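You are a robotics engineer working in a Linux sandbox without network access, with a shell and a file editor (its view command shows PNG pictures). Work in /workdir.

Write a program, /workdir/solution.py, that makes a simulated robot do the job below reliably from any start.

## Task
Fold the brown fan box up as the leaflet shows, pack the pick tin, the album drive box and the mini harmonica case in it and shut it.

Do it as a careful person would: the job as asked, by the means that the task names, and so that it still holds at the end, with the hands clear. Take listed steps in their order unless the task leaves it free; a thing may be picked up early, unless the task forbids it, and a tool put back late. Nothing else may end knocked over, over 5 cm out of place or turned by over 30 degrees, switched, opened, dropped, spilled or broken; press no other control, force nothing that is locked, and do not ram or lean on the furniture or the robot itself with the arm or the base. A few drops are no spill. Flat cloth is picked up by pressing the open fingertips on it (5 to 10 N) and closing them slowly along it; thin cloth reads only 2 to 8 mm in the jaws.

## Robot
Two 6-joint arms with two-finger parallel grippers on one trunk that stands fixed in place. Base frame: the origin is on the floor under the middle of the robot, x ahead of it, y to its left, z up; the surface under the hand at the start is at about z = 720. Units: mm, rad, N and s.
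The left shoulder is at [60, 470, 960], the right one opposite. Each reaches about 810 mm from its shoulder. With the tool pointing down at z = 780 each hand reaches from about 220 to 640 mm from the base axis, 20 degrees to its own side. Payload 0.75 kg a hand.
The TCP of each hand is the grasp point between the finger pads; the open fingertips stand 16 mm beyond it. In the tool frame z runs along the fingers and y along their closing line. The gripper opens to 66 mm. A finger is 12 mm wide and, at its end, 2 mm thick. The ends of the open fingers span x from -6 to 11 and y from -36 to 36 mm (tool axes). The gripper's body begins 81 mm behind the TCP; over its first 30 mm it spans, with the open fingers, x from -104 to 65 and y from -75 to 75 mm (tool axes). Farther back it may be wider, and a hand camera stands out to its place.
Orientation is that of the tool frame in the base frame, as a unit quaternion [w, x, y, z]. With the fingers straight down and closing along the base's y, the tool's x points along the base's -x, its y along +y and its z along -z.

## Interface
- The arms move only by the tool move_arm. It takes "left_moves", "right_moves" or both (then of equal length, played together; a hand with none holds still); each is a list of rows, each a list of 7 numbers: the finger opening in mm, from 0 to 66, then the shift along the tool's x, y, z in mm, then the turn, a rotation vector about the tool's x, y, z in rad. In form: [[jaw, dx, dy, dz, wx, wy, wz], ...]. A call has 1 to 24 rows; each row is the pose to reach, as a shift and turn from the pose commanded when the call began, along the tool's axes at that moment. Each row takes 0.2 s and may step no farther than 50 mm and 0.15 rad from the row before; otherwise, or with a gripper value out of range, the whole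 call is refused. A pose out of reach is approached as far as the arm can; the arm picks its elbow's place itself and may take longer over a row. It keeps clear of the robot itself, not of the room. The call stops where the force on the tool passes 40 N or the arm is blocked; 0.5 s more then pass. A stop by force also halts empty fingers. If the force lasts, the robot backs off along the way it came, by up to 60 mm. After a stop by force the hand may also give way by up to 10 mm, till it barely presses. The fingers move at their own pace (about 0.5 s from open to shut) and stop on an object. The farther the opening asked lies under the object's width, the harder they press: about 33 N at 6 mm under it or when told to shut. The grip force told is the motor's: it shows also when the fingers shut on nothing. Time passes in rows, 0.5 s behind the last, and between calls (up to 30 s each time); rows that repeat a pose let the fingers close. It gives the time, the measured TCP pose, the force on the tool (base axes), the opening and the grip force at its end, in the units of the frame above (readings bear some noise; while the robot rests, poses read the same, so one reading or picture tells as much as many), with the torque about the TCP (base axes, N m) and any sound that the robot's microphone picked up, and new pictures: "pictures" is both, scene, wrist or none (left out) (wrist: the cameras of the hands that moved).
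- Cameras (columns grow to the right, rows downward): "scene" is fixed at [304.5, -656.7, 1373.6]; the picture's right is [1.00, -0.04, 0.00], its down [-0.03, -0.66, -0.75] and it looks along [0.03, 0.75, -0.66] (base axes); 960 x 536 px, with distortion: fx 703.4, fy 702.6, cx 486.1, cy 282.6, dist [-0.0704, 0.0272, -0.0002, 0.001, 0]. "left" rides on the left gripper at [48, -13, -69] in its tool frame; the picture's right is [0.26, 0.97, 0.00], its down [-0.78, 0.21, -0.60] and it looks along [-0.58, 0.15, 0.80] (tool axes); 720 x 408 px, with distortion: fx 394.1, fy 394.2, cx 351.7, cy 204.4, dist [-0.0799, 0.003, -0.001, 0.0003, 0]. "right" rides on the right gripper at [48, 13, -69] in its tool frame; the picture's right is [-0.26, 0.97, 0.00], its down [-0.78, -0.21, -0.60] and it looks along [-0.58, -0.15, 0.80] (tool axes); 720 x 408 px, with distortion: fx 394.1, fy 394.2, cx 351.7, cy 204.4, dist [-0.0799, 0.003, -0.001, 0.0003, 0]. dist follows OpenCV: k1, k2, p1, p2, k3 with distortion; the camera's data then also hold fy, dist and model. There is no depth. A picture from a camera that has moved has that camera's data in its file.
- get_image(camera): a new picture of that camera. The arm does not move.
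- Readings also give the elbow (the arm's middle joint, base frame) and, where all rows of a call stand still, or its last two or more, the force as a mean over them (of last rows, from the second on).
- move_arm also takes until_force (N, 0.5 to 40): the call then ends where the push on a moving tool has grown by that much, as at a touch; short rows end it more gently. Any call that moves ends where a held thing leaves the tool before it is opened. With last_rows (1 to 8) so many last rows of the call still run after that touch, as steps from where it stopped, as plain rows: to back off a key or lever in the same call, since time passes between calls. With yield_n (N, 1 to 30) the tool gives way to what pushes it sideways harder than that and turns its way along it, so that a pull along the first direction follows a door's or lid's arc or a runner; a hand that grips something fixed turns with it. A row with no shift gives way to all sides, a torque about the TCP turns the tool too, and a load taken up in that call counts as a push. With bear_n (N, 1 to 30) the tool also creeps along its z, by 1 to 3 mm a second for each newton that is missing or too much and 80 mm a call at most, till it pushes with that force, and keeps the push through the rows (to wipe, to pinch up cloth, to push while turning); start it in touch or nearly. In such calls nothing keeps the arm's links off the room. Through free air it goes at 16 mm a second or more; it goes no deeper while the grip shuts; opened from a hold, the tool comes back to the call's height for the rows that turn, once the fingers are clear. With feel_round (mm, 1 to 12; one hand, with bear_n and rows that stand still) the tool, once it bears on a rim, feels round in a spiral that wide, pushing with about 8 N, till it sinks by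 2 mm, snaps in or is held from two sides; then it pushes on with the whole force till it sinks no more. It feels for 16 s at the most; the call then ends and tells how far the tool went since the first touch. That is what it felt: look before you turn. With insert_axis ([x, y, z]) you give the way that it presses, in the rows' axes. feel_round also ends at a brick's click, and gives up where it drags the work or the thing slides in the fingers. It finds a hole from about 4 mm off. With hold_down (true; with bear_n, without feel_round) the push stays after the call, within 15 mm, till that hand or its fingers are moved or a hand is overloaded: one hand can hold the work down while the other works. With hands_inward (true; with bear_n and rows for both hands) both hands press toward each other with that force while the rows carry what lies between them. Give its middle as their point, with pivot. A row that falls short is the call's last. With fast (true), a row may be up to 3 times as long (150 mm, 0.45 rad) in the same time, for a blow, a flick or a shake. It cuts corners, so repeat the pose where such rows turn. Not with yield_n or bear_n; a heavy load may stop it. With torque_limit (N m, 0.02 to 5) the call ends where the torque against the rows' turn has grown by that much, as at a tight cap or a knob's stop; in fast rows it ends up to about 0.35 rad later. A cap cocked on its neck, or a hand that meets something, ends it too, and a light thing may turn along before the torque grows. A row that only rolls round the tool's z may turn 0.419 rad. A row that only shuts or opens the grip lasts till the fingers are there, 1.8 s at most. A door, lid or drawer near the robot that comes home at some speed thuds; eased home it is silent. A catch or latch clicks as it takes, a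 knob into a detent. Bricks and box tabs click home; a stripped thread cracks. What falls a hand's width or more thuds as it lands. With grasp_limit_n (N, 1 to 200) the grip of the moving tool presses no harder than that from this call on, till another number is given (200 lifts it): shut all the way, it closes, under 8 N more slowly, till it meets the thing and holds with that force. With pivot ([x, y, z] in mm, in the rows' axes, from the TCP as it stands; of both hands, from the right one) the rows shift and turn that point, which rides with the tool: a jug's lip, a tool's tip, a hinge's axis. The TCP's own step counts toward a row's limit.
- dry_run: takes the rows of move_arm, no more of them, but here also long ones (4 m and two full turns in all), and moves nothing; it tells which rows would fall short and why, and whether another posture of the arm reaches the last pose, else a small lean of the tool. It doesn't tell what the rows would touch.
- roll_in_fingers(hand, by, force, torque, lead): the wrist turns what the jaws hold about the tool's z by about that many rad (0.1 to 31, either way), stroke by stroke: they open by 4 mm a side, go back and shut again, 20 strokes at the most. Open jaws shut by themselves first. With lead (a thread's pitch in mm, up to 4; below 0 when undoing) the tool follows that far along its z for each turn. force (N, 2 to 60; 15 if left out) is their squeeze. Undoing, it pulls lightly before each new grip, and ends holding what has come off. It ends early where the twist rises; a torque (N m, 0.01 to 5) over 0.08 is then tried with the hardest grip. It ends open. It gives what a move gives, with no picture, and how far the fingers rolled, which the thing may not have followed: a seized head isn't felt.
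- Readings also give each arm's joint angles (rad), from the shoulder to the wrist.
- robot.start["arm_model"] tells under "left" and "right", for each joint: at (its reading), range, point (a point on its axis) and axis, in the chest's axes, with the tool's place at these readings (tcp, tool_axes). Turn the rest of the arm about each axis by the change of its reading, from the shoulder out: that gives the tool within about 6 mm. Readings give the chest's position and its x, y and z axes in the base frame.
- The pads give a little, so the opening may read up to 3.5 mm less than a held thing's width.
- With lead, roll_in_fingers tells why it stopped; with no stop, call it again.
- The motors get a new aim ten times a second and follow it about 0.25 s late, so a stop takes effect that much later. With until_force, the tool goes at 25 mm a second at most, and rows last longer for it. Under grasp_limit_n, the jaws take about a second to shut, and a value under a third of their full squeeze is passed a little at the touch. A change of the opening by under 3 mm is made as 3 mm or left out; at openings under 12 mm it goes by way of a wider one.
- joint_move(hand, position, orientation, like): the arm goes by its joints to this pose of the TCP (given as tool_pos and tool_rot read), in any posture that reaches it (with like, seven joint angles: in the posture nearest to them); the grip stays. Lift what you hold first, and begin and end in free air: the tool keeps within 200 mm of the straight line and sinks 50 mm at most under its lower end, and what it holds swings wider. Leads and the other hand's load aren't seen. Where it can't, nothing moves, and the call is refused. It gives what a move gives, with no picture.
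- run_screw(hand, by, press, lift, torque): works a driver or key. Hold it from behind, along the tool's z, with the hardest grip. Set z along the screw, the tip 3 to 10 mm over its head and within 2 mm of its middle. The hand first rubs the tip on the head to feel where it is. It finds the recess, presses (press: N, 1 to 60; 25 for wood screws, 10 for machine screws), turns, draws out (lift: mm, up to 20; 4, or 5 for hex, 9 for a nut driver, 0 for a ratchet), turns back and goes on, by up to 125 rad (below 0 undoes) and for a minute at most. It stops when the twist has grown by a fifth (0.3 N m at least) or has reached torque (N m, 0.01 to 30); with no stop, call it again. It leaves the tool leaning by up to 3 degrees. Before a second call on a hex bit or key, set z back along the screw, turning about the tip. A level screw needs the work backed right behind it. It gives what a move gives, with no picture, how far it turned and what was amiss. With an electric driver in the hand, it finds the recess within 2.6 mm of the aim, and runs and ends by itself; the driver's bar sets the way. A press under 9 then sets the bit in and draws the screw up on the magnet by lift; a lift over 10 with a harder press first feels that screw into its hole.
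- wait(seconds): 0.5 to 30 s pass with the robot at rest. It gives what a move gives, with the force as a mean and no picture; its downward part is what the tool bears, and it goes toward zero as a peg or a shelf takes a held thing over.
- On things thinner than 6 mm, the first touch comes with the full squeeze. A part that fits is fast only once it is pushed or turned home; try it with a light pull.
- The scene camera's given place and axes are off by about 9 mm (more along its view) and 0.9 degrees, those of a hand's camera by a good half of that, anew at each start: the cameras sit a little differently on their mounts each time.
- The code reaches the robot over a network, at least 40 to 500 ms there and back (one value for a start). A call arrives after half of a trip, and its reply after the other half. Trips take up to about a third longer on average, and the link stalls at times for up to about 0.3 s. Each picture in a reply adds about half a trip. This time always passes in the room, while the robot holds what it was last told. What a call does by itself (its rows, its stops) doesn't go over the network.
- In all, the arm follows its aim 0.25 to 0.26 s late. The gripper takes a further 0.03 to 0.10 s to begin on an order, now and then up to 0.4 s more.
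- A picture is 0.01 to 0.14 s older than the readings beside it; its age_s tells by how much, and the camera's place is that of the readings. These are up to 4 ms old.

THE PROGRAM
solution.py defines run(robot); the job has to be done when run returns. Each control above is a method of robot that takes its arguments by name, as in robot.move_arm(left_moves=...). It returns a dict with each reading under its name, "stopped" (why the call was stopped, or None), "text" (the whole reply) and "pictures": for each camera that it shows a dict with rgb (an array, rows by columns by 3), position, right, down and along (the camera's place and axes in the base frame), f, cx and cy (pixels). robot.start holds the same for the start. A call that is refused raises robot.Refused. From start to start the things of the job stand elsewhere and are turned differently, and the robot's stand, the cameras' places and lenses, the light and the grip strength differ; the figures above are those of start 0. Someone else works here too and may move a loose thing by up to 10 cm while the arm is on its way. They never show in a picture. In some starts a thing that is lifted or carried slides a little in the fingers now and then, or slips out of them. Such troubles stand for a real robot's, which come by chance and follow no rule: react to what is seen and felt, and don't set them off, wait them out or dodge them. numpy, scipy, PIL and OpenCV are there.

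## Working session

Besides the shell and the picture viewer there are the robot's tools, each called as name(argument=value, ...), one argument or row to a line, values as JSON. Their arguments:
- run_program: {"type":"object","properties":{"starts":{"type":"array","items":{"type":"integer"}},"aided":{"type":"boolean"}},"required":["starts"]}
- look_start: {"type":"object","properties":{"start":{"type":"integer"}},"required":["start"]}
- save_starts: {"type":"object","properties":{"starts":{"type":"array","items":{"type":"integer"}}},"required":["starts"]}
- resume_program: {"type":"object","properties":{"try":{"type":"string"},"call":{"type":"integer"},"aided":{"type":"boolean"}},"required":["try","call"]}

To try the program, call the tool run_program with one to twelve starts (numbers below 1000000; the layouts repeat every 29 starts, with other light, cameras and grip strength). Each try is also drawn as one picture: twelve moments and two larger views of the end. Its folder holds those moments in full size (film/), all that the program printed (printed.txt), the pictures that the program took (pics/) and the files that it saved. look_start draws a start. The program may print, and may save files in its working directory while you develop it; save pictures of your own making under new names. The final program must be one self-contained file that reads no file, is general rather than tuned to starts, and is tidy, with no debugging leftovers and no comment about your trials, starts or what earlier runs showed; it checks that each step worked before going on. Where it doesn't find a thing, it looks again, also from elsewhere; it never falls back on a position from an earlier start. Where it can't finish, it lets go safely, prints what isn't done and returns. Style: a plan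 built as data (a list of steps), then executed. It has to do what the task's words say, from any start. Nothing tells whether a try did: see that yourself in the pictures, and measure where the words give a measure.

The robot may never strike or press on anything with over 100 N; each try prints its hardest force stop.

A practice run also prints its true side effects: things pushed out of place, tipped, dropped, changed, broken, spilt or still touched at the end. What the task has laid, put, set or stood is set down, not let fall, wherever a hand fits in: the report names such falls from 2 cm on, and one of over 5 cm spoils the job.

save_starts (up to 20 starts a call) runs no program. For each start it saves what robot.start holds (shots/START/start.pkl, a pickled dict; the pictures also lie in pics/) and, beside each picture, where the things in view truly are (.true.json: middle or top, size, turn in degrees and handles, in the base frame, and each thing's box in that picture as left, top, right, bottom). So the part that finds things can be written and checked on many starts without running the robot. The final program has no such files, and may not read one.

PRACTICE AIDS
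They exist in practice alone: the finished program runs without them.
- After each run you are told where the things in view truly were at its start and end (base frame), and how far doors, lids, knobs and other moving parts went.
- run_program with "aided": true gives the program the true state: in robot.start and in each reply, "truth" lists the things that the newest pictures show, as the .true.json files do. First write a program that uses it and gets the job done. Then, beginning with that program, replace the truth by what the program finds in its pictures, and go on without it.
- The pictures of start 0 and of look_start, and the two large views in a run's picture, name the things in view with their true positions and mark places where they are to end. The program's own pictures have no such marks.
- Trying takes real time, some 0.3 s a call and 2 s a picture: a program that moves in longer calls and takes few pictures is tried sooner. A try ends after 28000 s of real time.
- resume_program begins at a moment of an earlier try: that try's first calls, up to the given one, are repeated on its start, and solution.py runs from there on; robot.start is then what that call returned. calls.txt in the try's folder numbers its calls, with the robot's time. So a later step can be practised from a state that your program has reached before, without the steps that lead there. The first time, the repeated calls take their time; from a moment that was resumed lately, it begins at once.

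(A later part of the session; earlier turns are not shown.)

```bash
cd /workdir; ls; wc -l src/*.py; cat src/a_geom.py src/b_box.py
```

```text
__pycache__
dev
keep
pics
runs
shots
solution.py
src
start0
  147 src/a_geom.py
  102 src/b_box.py
  394 src/c_vis.py
  160 src/d_move.py
  759 src/e_job.py
   48 src/z_plan.py
 1610 total
import contextlib
import functools
import re
from collections import namedtuple

import cv2
import numpy as np
from scipy.spatial.transform import Rotation

HANDS = ("left", "right")
SIDE = {"left": -1, "right": 1}
TABLE = 720.0
EX, EY, EZ = np.eye(3)


class Failed(Exception):
    """A step could not be done."""


# ---------------------------------------------------------------- geometry

def vec(*v):
    return np.array(v, float)


def unit(v):
    return np.asarray(v, float) / np.linalg.norm(v)


def sind(a):
    return np.sin(np.radians(a))


def cosd(a):
    return np.cos(np.radians(a))


def wrapped(angle):
    return (angle + np.pi) % (2 * np.pi) - np.pi


def turn(rotvec):
    return cv2.Rodrigues(np.asarray(rotvec, float))[0]


def turn_of(R):
    return Rotation.from_matrix(R).as_rotvec()


def rot_y(a):
    c, s = np.cos(a), np.sin(a)
    return np.array([[c, 0, s], [0, 1, 0], [-s, 0, c]])


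def rot_z(a):
    c, s = np.cos(a), np.sin(a)
    return np.array([[c, -s, 0], [s, c, 0], [0, 0, 1]])


def pose(R=np.eye(3), p=(0, 0, 0)):
    T = np.eye(4)
    T[:3, :3], T[:3, 3] = R, p
    return T


def inverse(T):
    return pose(T[:3, :3].T, -T[:3, :3].T @ T[:3, 3])


def apply(T, points):
    return np.asarray(points, float) @ T[:3, :3].T + T[:3, 3]


def nudge(x):
    """The pose for a small turn x[:3] and shift x[3:]."""
    return pose(turn(x[:3]), x[3:6])


def about(point, axis, degrees):
    R = turn(unit(axis) * np.radians(degrees))
    return pose(R, point - R @ point)


def aim(z, y):
    """Tool axes with the fingers along z, closing as nearly along y as can be."""
    z = unit(z)
    y = unit(np.asarray(y, float) - z * (z @ y))
    return np.c_[np.cross(y, z), y, z]


def between(A, B, u):
    R = A[:3, :3] @ turn(turn_of(A[:3, :3].T @ B[:3, :3]) * u)
    return pose(R, A[:3, 3] + (B[:3, 3] - A[:3, 3]) * u)


# -------------------------------------------------------------- kinematics

UPPER_ARM = vec(59.55, 0, 300)
FOREARM = 300.0
HAND = 199.7
REACH = 597.0
Q_LOW = vec(-3.0, -1.78, 0.06, -3.0, -1.8, -3.0)
Q_HIGH = vec(3.0, 1.2, 3.08, 3.0, 2.16, 3.0)
TIP = vec(5.5, 0, 16)


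def shoulder(hand):
    return vec(60, -470 * SIDE[hand], 960)


def chain(hand, q):
    """The TCP's pose, and each joint's axis and a point on it."""
    s, S = SIDE[hand], shoulder(hand)
    R1 = rot_z(s * q[0])
    R2 = R1 @ rot_y(q[1])
    R3 = R2 @ rot_y(q[2])
    R4 = R3 @ rot_z(s * q[3])
    R = R4 @ rot_y(q[4]) @ rot_z(s * q[5])
    E = S + R2 @ UPPER_ARM
    W = E + R3[:, 2] * FOREARM
    axes = np.array([s * EZ, R1[:, 1], R1[:, 1], s * R3[:, 2], R4[:, 1], s * R[:, 2]])
    return pose(R, W + R[:, 2] * HAND), axes, np.array([S, S, E, W, W, W])


def joints_for(hand, T, reach=REACH):
    """Elbow-up joint angles for a TCP pose; None where it is out of reach."""
    s = SIDE[hand]
    d = T[:3, 3] - T[:3, 2] * HAND - shoulder(hand)
    far, upper = np.linalg.norm(d), np.linalg.norm(UPPER_ARM)
    if not 170 < far < reach:
        return None
    heading, slope = np.arctan2(d[1], d[0]), np.arccos(d[2] / far)
    a = np.arccos((upper ** 2 + far ** 2 - FOREARM ** 2) / (2 * upper * far))
    b = np.arccos((FOREARM ** 2 + far ** 2 - upper ** 2) / (2 * FOREARM * far))
    q2 = slope - a - np.arctan2(UPPER_ARM[0], UPPER_ARM[2])
    M = (rot_z(heading) @ rot_y(slope + b)).T @ T[:3, :3]
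    q = vec(s * heading, q2, slope + b - q2, s * np.arctan2(M[1, 2], M[0, 2]),
            np.arccos(np.clip(M[2, 2], -1, 1)), s * np.arctan2(M[2, 1], -M[2, 0]))
    if abs(q[3]) > 2.2 or abs(q[5]) > 2.9 and q[4] < 0.25:
        q[3:] = wrapped(q[3] + np.pi), -q[4], wrapped(q[5] + np.pi)
    return q if np.all(q > Q_LOW) and np.all(q < Q_HIGH) else None


def read_joints(reply, hand):
    return np.array(reply[hand + "_joint angles"], float)[[0, 1, 3, 4, 5, 6]]


# ----------------------------------------------------------------- the box
# Box frame: origin on the table under the middle of the floor, x to the box's right,
# y toward the lid, z up. Panels are given as they lie in the flat blank.

CARD = 2.2
FLUTES = {"side": 9.65, "front ear": 7.6, "back ear": 7.6}      # mm from dash to dash on the cut edge
BLANK_MIDDLE = vec(0, 56, 0)


def mirrored(half):
    return half + [(-x, y) for x, y in half[::-1]]


def panel_table():
    """name: (parent, point on the crease, the crease's axis, outline)."""
    table = {
        "floor": (None, None, None, mirrored([(86.5, -69), (86.5, 69)])),
        "front": ("floor", (0, -69), -EX, mirrored([(87.2, -117), (87.2, -69)])),
        "top": ("front", (0, -117), -EX, mirrored([(83.4, -124), (83.4, -117)])),
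        "inner": ("top", (0, -124), -EX, mirrored(
            [(29.5, -168.5), (31, -171.3), (63, -171.3), (64.3, -168.5), (81.2, -168.5), (83.4, -124)])),
        "back": ("floor", (0, 69), EX, mirrored([(86, 69), (86, 117)])),
        "lid": ("back", (0, 117), EX, mirrored([(82, 117), (82, 122.3), (83, 239.1), (83, 245.4)])),
        "flap": ("lid", (0, 245.4), EX, mirrored([(77.4, 245.4), (66, 285)])),
    }
    pairs = {
        "side": ("floor", (86.5, 0), -EY, [(86.5, -65.7), (134.5, -65.7), (134.5, 65.7), (86.5, 65.7)]),
        "front ear": ("side", (0, -65.7), -EX,
                      [(89.4, -124.3), (123.1, -124.3), (133, -104.3), (133, -65.7), (89.4, -65.7)]),
        "back ear": ("side", (0, 65.7), EX, [(89.4, 65.7), (133, 65.7), (133, 100.5), (123, 120), (89.4, 120)]),
        "wing": ("lid", (82, 0), -EY, [(82, 122.3), (90, 124.3), (98, 129.7), (106, 138.6), (114, 150.6),
                                       (122.5, 166.3), (122.5, 223.1), (83, 239.1)]),
    }
    for s, mark in ((1, "+"), (-1, "-")):
        for name, (parent, (x, y), axis, outline) in pairs.items():
            table[name + mark] = (parent + mark if parent in pairs else parent, (s * x, y),
                                  axis * (1, s, 1), [(s * x, y) for x, y in outline[::s]])
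    return table


PANELS = panel_table()
CREASES = [name for name in PANELS if name != "floor"]


def panel_poses(angles):
    """Where each panel is in the box frame, for the creases' angles in degrees."""
    poses = {"floor": np.eye(4)}
    for name, angle in zip(CREASES, angles):
        parent, point, axis, _ = PANELS[name]
        poses[name] = poses[parent] @ about(vec(*point, CARD / 2), axis, angle)
    return np.array(list(poses.values()))


def placed(poses, panels, points):
    """Points of the flat blank, each moved with its panel."""
    return np.einsum("nij,nj->ni", poses[panels, :3, :3], points) + poses[panels, :3, 3]


def edge_samples(step=3.0):
    """Points along the panels' outlines: panel, place and outward normal."""
    out = []
    for index, (*_, outline) in enumerate(PANELS.values()):
        corners = np.array(outline, float)
        for a, b in zip(corners, np.roll(corners, -1, 0)):
            length = np.linalg.norm(b - a)
            d, count = (b - a) / length, int((length - 3) / step)
            out += [(index, *(a + d * u), 0, d[1], -d[0], 0) for u in 1.5 + (length - 3) * (np.arange(count) + 0.5) / max(count, 1)]
    out = np.array(out)
    return out[:, 0].astype(int), out[:, 1:4], out[:, 4:]


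def face_samples(step=19.0):
    """Points spread over the panels: panel and place."""
    grid = [(x, y) for x in np.arange(-6.5, 7) * step for y in np.arange(-162, 285, step)]
    out = np.array([(index, x, y, CARD) for index, (*_, outline) in enumerate(PANELS.values()) for x, y in grid
                    if cv2.pointPolygonTest(np.array(outline, np.float32), (x, y), False) > 0])
    return out[:, 0].astype(int), out[:, 1:]


def fluted_edge(crease):
    """Points along a panel's outermost edge, where the flutes show as dark dashes; in three lines side by side."""
    corners = np.array(PANELS[crease][3])
    (x, first), (_, last) = corners[np.abs(corners[:, 0]) == np.abs(corners[:, 0]).max()]
    return np.array([[(x, y, z) for y in np.arange(min(first, last), max(first, last))] for z in (0.4, 1.6, 2.8)])


def inland(points):
    """How far inside the flat blank's outline these points lie; below zero outside it."""
    mask = np.zeros((800, 800), np.uint8)
    for *_, outline in PANELS.values():
        cv2.fillPoly(mask, [np.round(outline).astype(np.int32) + 400], 1)
    for x in (-64, 30):
        mask[334:340, x + 400:x + 435] = 0
    columns, rows = np.moveaxis(np.clip(np.round(points[..., :2]).astype(int) + 400, 0, 799), -1, 0)
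    return (cv2.distanceTransform(mask, cv2.DIST_L2, 5) - cv2.distanceTransform(1 - mask, cv2.DIST_L2, 5))[rows, columns]


EDGE_PANEL, EDGE_POINT, EDGE_NORMAL = edge_samples()
FACE_PANEL, FACE_POINT = face_samples()
SLABS = [np.array([(x, y, z) for x, y in outline for z in (0, CARD)]) for *_, outline in PANELS.values()]
```

```bash
cd /workdir; cat src/c_vis.py
```

```text
# ------------------------------------------------------------------ vision

MOUNT = {"left": pose(turn([-0.5431, -0.4181, 1.2643]), [48.3, -12.9, -69.2]),
         "right": pose(turn([-0.4483, -0.5825, 1.7589]), [48.3, 12.9, -69.2])}


class Picture:
    """A picture with its lens, and the joint readings that go with it."""

    def __init__(self, reply, camera):
        data = reply["pictures"][camera]
        self.camera, self.rgb = camera, np.asarray(data["rgb"])
        self.focal = vec(data["f"], data.get("fy", data["f"]))
        self.centre = vec(data["cx"], data["cy"])
        self.dist = np.asarray(data.get("dist", np.zeros(5)), float)
        u, _, v = np.linalg.svd(np.c_[data["right"], data["down"], data["along"]])
        self.stated = pose(u @ v, data["position"])
        self.q = read_joints(reply, camera) if camera in HANDS else None
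        self.width = reply[camera + "_width"] if camera in HANDS else None
        self.smooth = balanced(cv2.GaussianBlur(self.rgb.astype(np.float32), (0, 0), 0.7))
        self.signs = is_card(self.smooth).astype(np.float32) - is_table(self.smooth)

    def project(self, points):
        """Pixels of points in the camera's frame; those far outside the view land outside the picture."""
        z = np.maximum(points[..., 2], 1e-3)
        x, y = np.clip(points[..., 0] / z, -1.5, 1.5), np.clip(points[..., 1] / z, -1.0, 1.0)
        k1, k2, p1, p2, k3 = self.dist
        r = x * x + y * y
        return np.stack([x * k + 2 * p1 * x * y + p2 * (r + 2 * x * x),
                         y * k + p1 * (r + 2 * y * y) + 2 * p2 * x * y], -1) * self.focal + self.centre

    def sample(self, uv, image=None):
        uv = uv.astype(np.float32)
        return cv2.remap(self.smooth if image is None else image, uv[..., 0], uv[..., 1], cv2.INTER_LINEAR,
                         borderMode=cv2.BORDER_CONSTANT, borderValue=(np.nan,) * 4)

    def covered(self, poses):
        """A mask of what the panels cover, given their poses in the camera's frame."""
        mask = np.zeros(self.signs.shape, np.float32)
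        for T, slab in zip(poses, SLABS):
            corners = apply(T, slab)
            uv = self.project(np.r_[corners, (corners + np.roll(corners, 2, 0)) / 2])
            cv2.fillConvexPoly(mask, cv2.convexHull(np.round(uv * 8).astype(np.int32)), 1.0, shift=3)
        return mask

    def silhouette(self, poses, wanted):
        """The wanted panels' edge samples on the box's silhouette: panels, points, pixels and outward normals."""
        R = poses[EDGE_PANEL, :3, :3]
        under, outward = placed(poses, EDGE_PANEL, EDGE_POINT), np.einsum("nij,nj->ni", R, EDGE_NORMAL)
        uv, n = self.normals(under, np.cross(outward, R[:, :, 2]), outward)
        over = self.project(under + R[:, :, 2] * CARD)
        top = (((over - uv) * n).sum(1) > 0)[:, None]
        uv = np.where(top, over, uv)
        free = (self.sample(uv[:, None] + n[:, None] * vec(2.5, 6)[:, None], self.covered(poses)) < 0.5).all(1)
        free &= wanted[EDGE_PANEL]
        return EDGE_PANEL[free], (EDGE_POINT + top * EZ * CARD)[free], uv[free], n[free]

    def dashes(self, lines, period):
        """How strongly the flutes show along the best of these lines, whose points are 1 mm apart."""
        red = np.nan_to_num(self.sample(self.project(lines))[..., 0])
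        wave = np.exp(2j * np.pi * np.arange(red.shape[1]) / period)
        level = cv2.blur(red, (round(period), 1))
        return (np.abs(((red - level) / np.maximum(level, 50)) @ wave) ** 2).max() / len(wave)

    def normals(self, points, along, outward):
        """Pixels of edge points and the edges' outward normals there; all given in the camera's frame."""
        uv = self.project(points)
        t = self.project(points + along * 0.5) - uv
        n = np.c_[t[:, 1], -t[:, 0]] / (np.linalg.norm(t, axis=1)[:, None] + 1e-9)
        return uv, n * np.sign(((self.project(points + outward * 0.5) - uv) * n).sum(1))[:, None]

    def find_edges(self, uv, n, span, score):
        """The best edge within span pixels along each normal. score rates the colour profiles:
        it is given a function that tells the colours so many pixels outside the candidate."""
        margin = 18
        s = np.arange(-2 * span - margin, 2 * span + margin + 1) * 0.5
        profile = self.sample(uv[:, None] + n[:, None] * s[None, :, None])
        index = np.arange(margin, len(s) - margin)
        strength, valid = score(lambda px: profile[:, index + int(2 * px)])
        strength = np.nan_to_num(strength)
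        rating = np.where(valid, strength, 0) * (1 - 0.3 * (s[index] / span) ** 2)
        best, rows = rating.argmax(1), np.arange(len(uv))
        found = (rating[rows, best] > 10) & (best > 0) & (best < len(index) - 1)
        best = np.clip(best, 1, len(index) - 2)
        a, b, c = (strength[rows, best + k] for k in (-1, 0, 1))
        fine = np.clip(0.5 * (a - c) / np.minimum(a - 2 * b + c, -1e-6), -1, 1)
        return found, uv + n * (s[index][best] + 0.5 * fine)[:, None]


def redness(rgb):
    return np.log((rgb[..., 0] + 4) / (rgb[..., 1] + 4))


def yellowness(rgb):
    return np.log((rgb[..., 1] + 4) / (rgb[..., 2] + 4))


def balanced(rgb):
    """A picture without its camera's colour cast, going by the green of the table."""
    green = rgb[(yellowness(rgb) - redness(rgb) > 0.18) & (redness(rgb) < -0.03) & (yellowness(rgb) > 0) & (rgb[..., 1] > 50)]
    if len(green) < 3000:
        return rgb
    table = np.median(green, 0)
    return rgb * np.exp(np.clip([-0.17 - redness(table), 0, yellowness(table) - 0.15], -0.12, 0.12)).astype(np.float32)


def is_card(rgb):
    return (redness(rgb) > 0.08) & (rgb[..., 0] > 50) & (np.abs(yellowness(rgb) - 0.3) < 0.2)


def is_table(rgb):
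    return (redness(rgb) < -0.08) & (rgb[..., 1] > 36) & (yellowness(rgb) > 0)


def is_yellow(rgb):
    return (rgb[..., 0] > 70) & (redness(rgb) > 0) & (yellowness(rgb) > 0.48)


def is_white(rgb, least):
    return (rgb.min(-1) > least) & (yellowness(rgb) < 0.17) & (np.abs(redness(rgb) - 0.02) < 0.1)


def is_blue(rgb):
    return (rgb[..., 2] > 55) & (yellowness(rgb) < -0.13) & (redness(rgb) < -0.06)


ITEMS = {"pick tin": (60, 42, 17), "album drive box": (75, 36, 18), "mini harmonica case": (80, 30, 21)}  # yellow, white, blue
Item = namedtuple("Item", "pose length width height")


def card_to_table(at):
    inside = np.any([is_card(at(-px)) for px in (2, 4, 6)], 0)
    outside = np.any([is_table(at(px)) for px in (2, 4, 6)], 0)
    return 100 * (redness(at(-1)) - redness(at(1))), inside & outside


def finger_to_card(at):
    return at(1)[..., 0] - at(-1)[..., 0], is_card(at(3)) & (at(-3)[..., 0] < 0.55 * at(3)[..., 0])


def robust_fit(residuals, x, information, centre, scale, steps=3):
    """Gauss-Newton steps on Cauchy-weighted residuals with a Gaussian prior. Gives x and its information."""
    delta = 1e-3 / np.sqrt(np.diag(information))
    r = residuals(x)
    J = np.array([(residuals(x + d * e) - r) / d for d, e in zip(delta, np.eye(len(x)))]).T
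    start, base = x, r
    for _ in range(steps * 3):
        r = base + J @ (x - start)
        w = 0.25 / (scale ** 2 + r ** 2)
        total = information + (J.T * w) @ J
        x = x - np.linalg.solve(total, J.T @ (w * r) + information @ (x - centre))
    return x, total


def finger_outline(width):
    """Points on the fingers' outlines near their tips, with the edges' directions and outward sides."""
    points, along, outward = [], [], []
    for s in (-1, 1):
        near, far = vec(10.5, s * width / 2, 16), vec(0.7, s * width / 2, 16)
        edges = [(far, near - far, EZ, np.linspace(0.15, 0.85, 12)),
                 (far, vec(-0.18, 0, -1), -EX, np.linspace(2, 26, 12)),
                 (near + (0, s * 1.45, 0), vec(0.23, s * 0.29, -1), vec(1, s, 0), np.linspace(3, 22, 10))]
        for origin, direction, side, steps in edges:
            points += [origin + direction * u for u in steps]
            along += [unit(direction)] * len(steps)
            outward += [side] * len(steps)
    return np.array(points), np.array(along), np.array(outward)


def fit_fingers(pictures):
    """The pose of a hand's camera in the frame of its fingertips, from pictures of the fingers over card."""
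    hand = pictures[0].camera
    x, information = np.zeros(6), np.diag(1 / vec(0.012, 0.012, 0.012, 5, 5, 5) ** 2)

    def to_camera(x):
        return inverse(MOUNT[hand] @ nudge(x))

    for span in (70, 50, 30, 16, 8, 4, 3):
        T, seen = to_camera(x), []
        for picture in pictures:
            points, along, outward = finger_outline(picture.width)
            uv, n = picture.normals(apply(T, points), along @ T[:3, :3].T, outward @ T[:3, :3].T)
            found, edge = picture.find_edges(uv, n, span, finger_to_card)
            seen.append((points[found], edge[found], n[found]))
        points, edge, n = (np.concatenate(part) for part in zip(*seen))
        if len(points) < 40:
            return None

        def residuals(x):
            return ((pictures[0].project(apply(to_camera(x), points)) - edge) * n).sum(1)

        x, _ = robust_fit(residuals, x, information, 0, span / 5)
    if np.median(np.abs(residuals(x))) > 1.2:
        return None
    return pose(p=-TIP) @ MOUNT[hand] @ nudge(x)


class Estimate:
    """What is known of the box's place and folds, the arms' joint offsets and the cameras' mounts, with its spread."""
    BOX, SCENE, FOLDS, SIZE = slice(0, 3), slice(3, 9), slice(45, 59), 59
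    ARM = {"left": slice(9, 27), "right": slice(27, 45)}
    ARM_SPREAD = [0.02, 0.025, 0.025, 0.05, 0.04, 0.04] + [0.004] * 3 + [2.5] * 3 + [0.02] * 3 + [5] * 3

    def __init__(self):
        self.x = np.zeros(self.SIZE)
        self.spread = np.diag(np.r_[40, 40, 0.2, [0.012] * 3, [7] * 3, self.ARM_SPREAD * 2, [0.05] * 14] ** 2)
        self.camera_at_tip = {hand: pose(p=-TIP) @ MOUNT[hand] for hand in HANDS}
        self.locked = set()

    def box(self, x=None):
        x = self.x if x is None else x
        return pose(rot_z(x[2]), [x[0], x[1], TABLE])

    def loosen_box(self, shift, degrees):
        """The box may have moved by so much, and what is folded may have given a little."""
        self.spread[self.BOX, self.BOX] += np.diag(vec(shift, shift, np.radians(degrees)) ** 2)
        for crease in CREASES:
            if abs(self.angle(crease)) > 1 and crease not in self.locked:
                self.expect(crease, self.angle(crease), max(self.doubt(crease), 2.5))

    def lock(self, angles):
        """These creases are now held at these angles by other panels."""
        for crease, angle in angles.items():
            self.expect(crease, angle, 0.7)
            self.locked.add(crease)

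    def expect(self, crease, angle, doubt):
        """A crease should now have that angle, give or take doubt."""
        k = self.FOLDS.start + CREASES.index(crease)
        self.spread[k], self.spread[:, k] = 0, 0
        self.x[k], self.spread[k, k] = angle, doubt ** 2

    def angle(self, crease):
        return self.x[self.FOLDS.start + CREASES.index(crease)]

    def doubt(self, crease):
        return np.sqrt(np.diag(self.spread)[self.FOLDS.start + CREASES.index(crease)])

    def sure(self, panel):
        return panel == "floor" or self.doubt(panel) < 6 and self.sure(PANELS[panel][0])

    def arm_terms(self, hand, x=None):
        a = (self.x if x is None else x)[self.ARM[hand]]
        middle = vec(380, 0, TABLE)
        return a[:6], pose(p=middle) @ nudge(a[6:12]) @ pose(p=-middle), MOUNT[hand] @ nudge(a[12:])

    def hand_camera(self, hand, q, x=None):
        offsets, base, mount = self.arm_terms(hand, x)
        return base @ chain(hand, q + offsets)[0] @ mount

    def camera(self, picture, x=None):
        if picture.camera in HANDS:
            return self.hand_camera(picture.camera, picture.q, x)
        return picture.stated @ nudge((self.x if x is None else x)[self.SCENE])

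    def tip(self, hand, q):
        return self.hand_camera(hand, q) @ inverse(self.camera_at_tip[hand])

    def joints(self, hand, tip, reach=REACH):
        offsets, base, mount = self.arm_terms(hand)
        q = joints_for(hand, inverse(base) @ tip @ self.camera_at_tip[hand] @ inverse(mount), reach)
        return None if q is None or np.any(np.abs(q - offsets)[3:] > 3.02) else q - offsets

    def search(self, pictures, reach, swing):
        """The place (x, y, yaw) at which the box covers most card and least table,
        within reach (mm) and swing (degrees) of where it is thought to be."""
        points = placed(panel_poses(self.x[self.FOLDS]), FACE_PANEL, FACE_POINT)
        views = [(picture, inverse(self.camera(picture))) for picture in pictures]

        def best(middle, reach, step, yaw):
            line = np.arange(-reach, reach + 1, step)
            grid = np.array([(middle[0] + a, middle[1] + b, TABLE) for a in line for b in line])
            world = grid[:, None] + points @ rot_z(yaw).T
            score = sum(np.nan_to_num(picture.sample(picture.project(apply(T, world)), picture.signs)).mean(1)
                        for picture, T in views)
            score -= 1e-4 * np.linalg.norm(grid[:, :2] - self.x[:2], axis=1) + 0.01 * abs(yaw - self.x[2])
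            return score.max(), *grid[score.argmax(), :2], yaw

        coarse = sorted(best(self.x, reach, 15, self.x[2] + np.radians(a)) for a in np.arange(-swing, swing + 1, 10))
        return vec(*max(best(found[1:], 20, 4, found[3] + np.radians(a))
                        for found in coarse[-1 - swing // 40:] for a in np.arange(-7.5, 8, 2.5))[1:])

    def fit(self, picture, place):
        """Fit the edges of the panels that are not in doubt, starting with the box at place. Gives the box's
        pose in the camera's frame and takes the fit in; or None where the picture does not bear it out."""
        wobble = vec(0.006, 0.006, 0.004, 0.8, 0.8, 0.8) * (1 if picture.camera in HANDS else 0.1)
        centre = np.r_[self.x, np.zeros(6)]
        information = np.diag(np.r_[np.zeros(self.SIZE), 1 / wobble ** 2])
        information[:self.SIZE, :self.SIZE] = np.linalg.inv(self.spread)
        sure = np.array([self.sure(panel) for panel in PANELS])

        def view(x):
            return inverse(self.camera(picture, x) @ nudge(x[self.SIZE:])) @ self.box(x)

        def residuals(x):
            moved = placed(view(x) @ panel_poses(x[self.FOLDS]), panels[found], points[found])
            return ((picture.project(moved) - edge[found]) * n[found]).sum(1)

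        x = np.r_[place, centre[3:]]
        for span in (24, 16, 10, 6, 4, 3):
            panels, points, uv, n = picture.silhouette(view(x) @ panel_poses(x[self.FOLDS]), sure)
            found, edge = picture.find_edges(uv, n, span, card_to_table) if len(uv) else ([], None)
            if np.sum(found) < 15:
                return None
            x, total = robust_fit(residuals, x, information, centre, span / 5)
        inside, outside = picture.sample(uv[None] + n * vec(-5, 5)[:, None, None], picture.signs)
        agree, against = (np.abs(residuals(x)) < 1.5).sum(), ((inside < -0.5) | (outside > 0.5)).sum()
        surprise = (x - centre) @ information @ (x - centre)
        self.note = f"{picture.camera[0]}{agree}/{against}/{surprise:.0f}"
        if agree < 35 or against > 0.35 * agree or surprise > 60:
            return None
        self.x, self.spread = x[:self.SIZE], np.linalg.inv(total)[:self.SIZE, :self.SIZE]
        return view(x)

    def measure(self, picture, view, crease):
        """Try a crease at all angles: its panels should cover card, not table, and show flutes at their edge."""
        k, folds = CREASES.index(crease), self.x[self.FOLDS].copy()
        angles, rating = np.arange(-70.0 * ("ear" in crease), 140, 1.5), []
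        pixel, period = (view[2, 3] / picture.focal[0]) ** 2, FLUTES.get(crease[:-1])
        for folds[k] in angles:
            poses = view @ panel_poses(folds)
            flutes = picture.dashes(apply(poses[k + 1], fluted_edge(crease)), period) if period else 0
            rating.append(np.vdot(picture.covered(poses), picture.signs - 0.05) * pixel / 60 + 4 * flutes)
        rating = np.array(rating) - 2 * np.log1p(((angles - self.angle(crease)) / self.doubt(crease)) ** 2 / 3)
        best, weights = angles[rating.argmax()], np.exp(rating - rating.max())
        doubt = np.sqrt(np.average((angles - best) ** 2, weights=weights) + 4)
        if doubt < min(12, self.doubt(crease)) or np.interp(self.angle(crease), angles, weights) < 0.02:
            self.expect(crease, best, doubt)

    def see(self, picture, reach=30, swing=0):
        """Take in a picture if it shows the box about where it is thought to be."""
        view = self.fit(picture, self.search([picture], reach, swing))
        for crease in CREASES:
            if view is not None and picture.camera in HANDS and self.doubt(crease) >= 6:
                self.measure(picture, view, crease)
        return view is not None

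    def find(self, pictures, reach, swing):
        """Search for a box that may be anywhere nearby."""
        before = self.x.copy(), self.spread.copy()
        self.x[self.BOX] = self.search(pictures, reach, swing)
        self.loosen_box(25, 8)
        if any([self.see(picture, 45, 10) for picture in pictures]):
            return True
        self.x, self.spread = before
        return False

    def top_view(self, picture, xs, ys, height=0.0, image=None):
        """A picture's colours, or an image made from it, on a level grid; rows go with x."""
        grid = np.stack(np.broadcast_arrays(xs[:, None], ys[None], TABLE + height), -1)
        return picture.sample(picture.project(apply(inverse(self.camera(picture)), grid)), image)

    def obstacles(self, pictures):
        """Points that cover all but the free table and the flat blank."""
        xs, ys = np.arange(210, 680, 3.0), np.arange(-450, 660, 3.0)
        grid = np.stack(np.broadcast_arrays(xs[:, None], ys[None], TABLE), -1)
        blank = inland(apply(inverse(self.box()), grid)) > -3
        views = [self.top_view(picture, xs, ys) for picture in pictures]
        taken = (~np.any([is_table(view) | is_card(view) & blank for view in views], 0)).astype(np.uint8)
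        return grid[taken & cv2.dilate(cv2.erode(taken, np.ones((11, 11))), np.ones((19, 19))) > 0]

    def footprints(self, picture, white):
        """The rectangles (corners x, y) on which bright or coloured things stand, each with the share that every
        item's colour has of it. A footprint is what an outline covers at the height of both its foot and its top."""
        camera, rgb = self.camera(picture)[:3, 3], picture.smooth
        xs, ys = camera[0] + np.arange(-280.0, 280), camera[1] + np.arange(-280.0, 280)
        layers = np.dstack([is_yellow(rgb), is_white(rgb, white), is_blue(rgb)]).astype(np.float32)
        solid = cv2.morphologyEx(cv2.morphologyEx(layers.max(2), cv2.MORPH_OPEN, np.ones((2, 2))), cv2.MORPH_CLOSE, np.ones((7, 7)))
        foot, top = (self.top_view(picture, xs, ys, z, solid) > 0.5 for z in (8, 22))
        colours = np.nan_to_num(self.top_view(picture, xs, ys, 22, layers))
        for outline in cv2.findContours((foot & top).astype(np.uint8), cv2.RETR_EXTERNAL, cv2.CHAIN_APPROX_SIMPLE)[0]:
            if 700 < cv2.contourArea(cv2.convexHull(outline)) < 4500:
                corners = cv2.boxPoints(cv2.minAreaRect(outline))
                inside = cv2.fillPoly(np.zeros(top.shape, np.uint8), [np.round(corners).astype(np.int32)], 1) > 0
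                yield corners[:, ::-1] + (xs[0], ys[0]), colours[inside].mean(0)

    def find_items(self, picture):
        """The items that lie in full view, flat or on their sides."""
        found = []
        for white in (90, 135, 190):
            for corners, shares in self.footprints(picture, white):
                short, long = sorted((corners[1] - corners[0], corners[2] - corners[1]), key=np.linalg.norm)
                T = pose(rot_z(np.arctan2(long[1], long[0]) % np.pi), (*corners.mean(0), TABLE + 4))
                for share, (name, (length, *across)) in zip(shares, ITEMS.items()):
                    for (width, height), rarity in ((across, 0), (across[::-1], 1)):
                        misfit = abs(np.linalg.norm(long) + 1 - length) / 5 + abs(np.linalg.norm(short) + 1 - width) / 3
                        if misfit < 3.2 and share > 0.04 and share + 0.4 * shares[1] > 0.25:
                            found.append((misfit + rarity - 3 * share, name, Item(T, length, width, height)))
        items = {}
        for _, name, item in sorted(found, key=lambda each: each[0]):
            if name not in items and all(np.linalg.norm((item.pose - other.pose)[:3, 3]) > 15 for other in items.values()):
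                items[name] = item
        return items
```

```bash
cd /workdir; cat src/d_move.py src/z_plan.py; cat dev/mk.py dev/k3.py dev/r4.py
```

```text
# ------------------------------------------------------------------ motion

STIFFNESS = vec(43, 265, 227, 78, 37, 10.4) * 1000      # N mm per rad
FRICTION = vec(0.002, 0.015, 0.007, 0.002, 0.002, 0.002)  # rad by which a moving joint trails


def sag(q):
    """How far gravity pulls each joint off its command."""
    upper, fore = np.sin(q[1] + 0.196), np.sin(q[1] + q[2])
    return vec(0, 0.015 * upper + 0.0105 * fore, 0.0088 * fore, 0, 0, 0)


def quaternion(R):
    x, y, z, w = Rotation.from_matrix(R).as_quat()
    return [float(w), float(x), float(y), float(z)]


class Way:
    """A waypoint: the fingertips' pose, the opening, the force that they are to exert, the least force
    with which they are to press on the table besides, and mm per row on the way."""

    def __init__(self, tip, jaw=None, push=(0, 0, 0), pace=25.0, press=0.0):
        self.tip, self.jaw, self.push, self.pace = tip, jaw, np.r_[push, press].astype(float), pace


class Arm:
    """One arm's commanded state."""

    def __init__(self, name, reply):
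        self.name, self.jaw, self.push = name, 66.0, np.zeros(4)
        self.restart(reply)

    def restart(self, reply):
        """The robot now aims at the pose that it reads."""
        self.command = self.command_after_stop(reply)
        self.push = np.zeros(4)
        self.q = self.loaded = read_joints(reply, self.name)
        self.drag = np.zeros(6)

    def command_after_stop(self, reply):
        """A stop makes the robot aim at the pose it had then; unless it leans on the table it has sagged since."""
        q = read_joints(reply, self.name)
        return chain(self.name, q - sag(q) * 0.6 * (self.push[3] < 5))[0]

    def find_command(self, reply):
        """Work out what the robot aims at from where the free arm has come to rest."""
        q = read_joints(reply, self.name)
        self.command = chain(self.name, q - sag(q) + FRICTION * self.drag)[0]

    def command_for(self, q, push):
        """The TCP command that brings the soft joints to q while they exert push."""
        T, axes, points = chain(self.name, q)
        loaded = q + np.cross(axes, apply(T, TIP) - points) @ (push[:3] - EZ * push[3]) / STIFFNESS
        self.drag = np.clip(self.drag + (loaded - self.loaded) / 0.003, -1, 1)
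        if push[3] > 0.5:
            self.drag[1:3] = 1, 0
        self.q, self.loaded, self.push = q, loaded, push
        return chain(self.name, loaded - sag(q) + FRICTION * self.drag)[0]


class Rig:
    """The robot, moved in true coordinates."""

    def __init__(self, robot):
        self.robot, self.reply = robot, robot.start
        self.known, self.clicks = Estimate(), 0
        self.arms = {hand: Arm(hand, robot.start) for hand in HANDS}

    def tip(self, hand):
        """Where the fingertips are."""
        return self.known.tip(hand, read_joints(self.reply, hand))

    def goal(self, hand):
        """Where the fingertips were told to be."""
        return self.known.tip(hand, self.arms[hand].q)

    def swing(self, hand, q):
        """Go by the joints, through free air."""
        arm = self.arms[hand]
        before = dict(vars(arm))
        arm.command = arm.command_for(q, np.zeros(4))
        try:
            self.reply = self.robot.joint_move(
                hand=hand, position=arm.command[:3, 3].tolist(), orientation=quaternion(arm.command[:3, :3]),
                like=np.insert(q, 2, 0).tolist())
        except self.robot.Refused as refusal:
            vars(arm).update(before)
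            raise Failed(f"the {hand} arm would not go: {refusal}") from None
        if self.reply["stopped"]:
            for each in self.arms.values():
                each.restart(self.reply)
            raise Failed(f"the {hand} arm was stopped: {self.reply['stopped']}")

    def steps(self, hand, ways):
        """Rows (joints, opening, push) along straight lines through the waypoints."""
        arm = self.arms[hand]
        at, q, jaw, push, rows = self.goal(hand), arm.q, arm.jaw, arm.push, []
        for way in ways:
            angle = np.linalg.norm(turn_of(at[:3, :3].T @ way.tip[:3, :3]))
            length = np.linalg.norm(way.tip[:3, 3] - at[:3, 3])
            count = int(max(length / way.pace, angle / min(0.13, way.pace * 0.015), 0.5) + 0.999)
            end_jaw = jaw if way.jaw is None else way.jaw
            for u in np.arange(1, count + 1) / count:
                q = self.known.joints(hand, between(at, way.tip, u))
                if q is None:
                    raise Failed(f"the {hand} hand cannot reach {np.round(way.tip[:3, 3])}")
                rows.append((q, jaw + (end_jaw - jaw) * u, push + (way.push - push) * u))
            at, jaw, push = way.tip, end_jaw, way.push
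        return rows

    def play(self, rows, pictures="none", kneading=False, **options):
        """Play rows (joints, opening, push) of one hand or both. While kneading, card may leave the grip."""
        count = max(len(r) for r in rows.values())
        queue = [{hand: (self.arms[hand].command_for(mine[i][0], mine[i][2]), mine[i][1]) if i < len(mine) else None
                  for hand, mine in rows.items()} for i in range(count)]
        while queue:
            queue = self.subdivided(queue)
            moves = {}
            for hand in rows:
                arm, back = self.arms[hand], inverse(self.arms[hand].command)
                part = [row[hand] for row in queue[:24]]
                moves[hand + "_moves"] = [[float(jaw), *(back @ T)[:3, 3].tolist(), *turn_of((back @ T)[:3, :3]).tolist()]
                                          for T, jaw in part]
                arm.command, arm.jaw = part[-1]
            try:
                self.reply = self.robot.move_arm(pictures=pictures if len(queue) <= 24 else "none", **moves, **options)
            except self.robot.Refused as refusal:
                raise Failed(f"the arm would not go: {refusal}") from None
            self.clicks += str(self.reply.get("heard")).count("click")
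            trouble = self.reply["stopped"] or ("out of reach" if "out of reach" in self.reply["text"] else None)
            done = 24
            if trouble and kneading and "left the tool" in trouble:
                done = int(re.search(r"row (\d+)", trouble).group(1))
                queue += queue[-1:] * (done == len(queue))
                for hand, arm in self.arms.items():
                    arm.command = arm.command_after_stop(self.reply)
                    if hand not in rows:
                        arm.restart(self.reply)
            elif trouble:
                for arm in self.arms.values():
                    arm.restart(self.reply)
                raise Failed(f"the arm was stopped: {trouble}")
            queue = queue[done:]

    def subdivided(self, queue):
        """The rows of commands with more between them where a step would be too long."""
        last, out = {hand: (self.arms[hand].command, self.arms[hand].jaw) for hand in queue[0]}, []
        for row in queue:
            row = {hand: entry or last[hand] for hand, entry in row.items()}
            steps = [inverse(last[hand][0]) @ T for hand, (T, _) in row.items()]
            parts = 1 + int(max(max(np.linalg.norm(d[:3, 3]) / 48, np.linalg.norm(turn_of(d[:3, :3])) / 0.145) for d in steps))
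            out += [{hand: (between(last[hand][0], T, (k + 1) / parts), jaw) for hand, (T, jaw) in row.items()}
                    for k in range(parts)]
            last = row
        return out

    def move(self, pictures="none", **ways):
        self.play({hand: self.steps(hand, mine) for hand, mine in ways.items()}, pictures)




PLAN = [
    ("find the flat box", Job.survey),
    ("slide it into the open", Job.free_blank),
    ("turn it square to the robot", Job.turn_blank),
    ("fold up the left side", Job.fold_side, "-"),
    ("fold up the right side", Job.fold_side, "+"),
    ("turn in the left back ear", Job.fold_ear, "back", "-"),
    ("turn in the right back ear", Job.fold_ear, "back", "+"),
    ("turn in the left front ear", Job.fold_ear, "front", "-"),
    ("turn in the right front ear", Job.fold_ear, "front", "+"),
    ("raise the front wall", Job.raise_front),
    ("roll it over the ears", Job.roll_front),
    ("lock its tabs", Job.lock_front),
    ("fold the right wing", Job.crease_wing, "+"),
    ("fold the left wing", Job.crease_wing, "-"),
    ("fold the flap", Job.crease_flap),
    ("raise the back wall", Job.raise_back),
    *((f"pack the {name}", Job.pack, name) for name in ITEMS),
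    ("shut the lid", Job.shut),
    ("bring the hands clear", Job.withdraw),
]
ATTEMPTS = 4


def attempt(job, what, step, *arguments):
    """Do a step, and again where it fails. Tells whether it is done."""
    for _ in range(ATTEMPTS):
        try:
            step(job, *arguments)
            return True
        except Failed as reason:
            print(f"Could not {what}: {reason}.")
        with contextlib.suppress(Failed):
            job.recover()
    return False


def run(robot):
    job = Job(robot)
    for index, step in enumerate(PLAN):
        if not attempt(job, *step):
            with contextlib.suppress(Failed):
                job.withdraw()
            print("Not done: " + "; ".join(what for what, *_ in PLAN[index:]) + ".")
            return
    print("The box is folded, packed and shut.")
#!/usr/bin/env python3
# mk.py experiment.py [calNN.pkl | RUN step [as_step]]
import os,sys,glob,pickle,zlib,base64,py_compile
a=sys.argv[1:]; st={}
if len(a)==2: st={'cal':pickle.load(open('/workdir/dev/'+a[1],'rb'))}
elif len(a)>2:
    d=glob.glob(f'/workdir/runs/{a[1]}*')[0]; st=pickle.loads(pickle.load(open(d+'/states.pkl','rb'))[a[2]])
    if len(a)>3: st['step']=a[3]
    print('resume',d.split('/')[-1],'call',st['n'])
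s=''.join(open(f).read() for f in sorted(glob.glob('/workdir/src/[a-z]_*.py')))+open('/workdir/dev/dbg.py').read()
s+="UPTO=%r; VERBOSE=%r\n"%(os.environ.get('UPTO'),bool(os.environ.get('V')))
s+="STATE='%s'\n"%base64.b64encode(zlib.compress(pickle.dumps(st))).decode()+open('/workdir/dev/'+a[0]).read()
open('/workdir/solution.py','w').write(s); py_compile.compile('/workdir/solution.py',doraise=True)

SH=dict(zip([p[0] for p in PLAN],'survey free place s- s+ be- be+ fe- fe+ front roll lock w+ w- flap back tin album harm shut clear'.split()))
def mk(p):
    def f(g):
        for k in range(3):
            try:
                p[1](g,*p[2:])
                if p[1] is Job.free_blank: print('room',g.low,g.high,g.ahead)
                return
            except Failed as e:
                print('!! FAILED',SH[p[0]],g.robot.n,e)
                try: g.recover()
                except Failed as e: print('!! recover failed',e)
        raise SystemExit
    return SH[p[0]],f
def run(robot): dev(robot,[mk(p) for p in PLAN[:UPTO and list(SH.values()).index(UPTO)+1]])
def ft(g):
    g.robot.quiet=False
    g.free_blank()
def run(robot): dev(robot,[('survey',Job.survey),('free',ft)])
```

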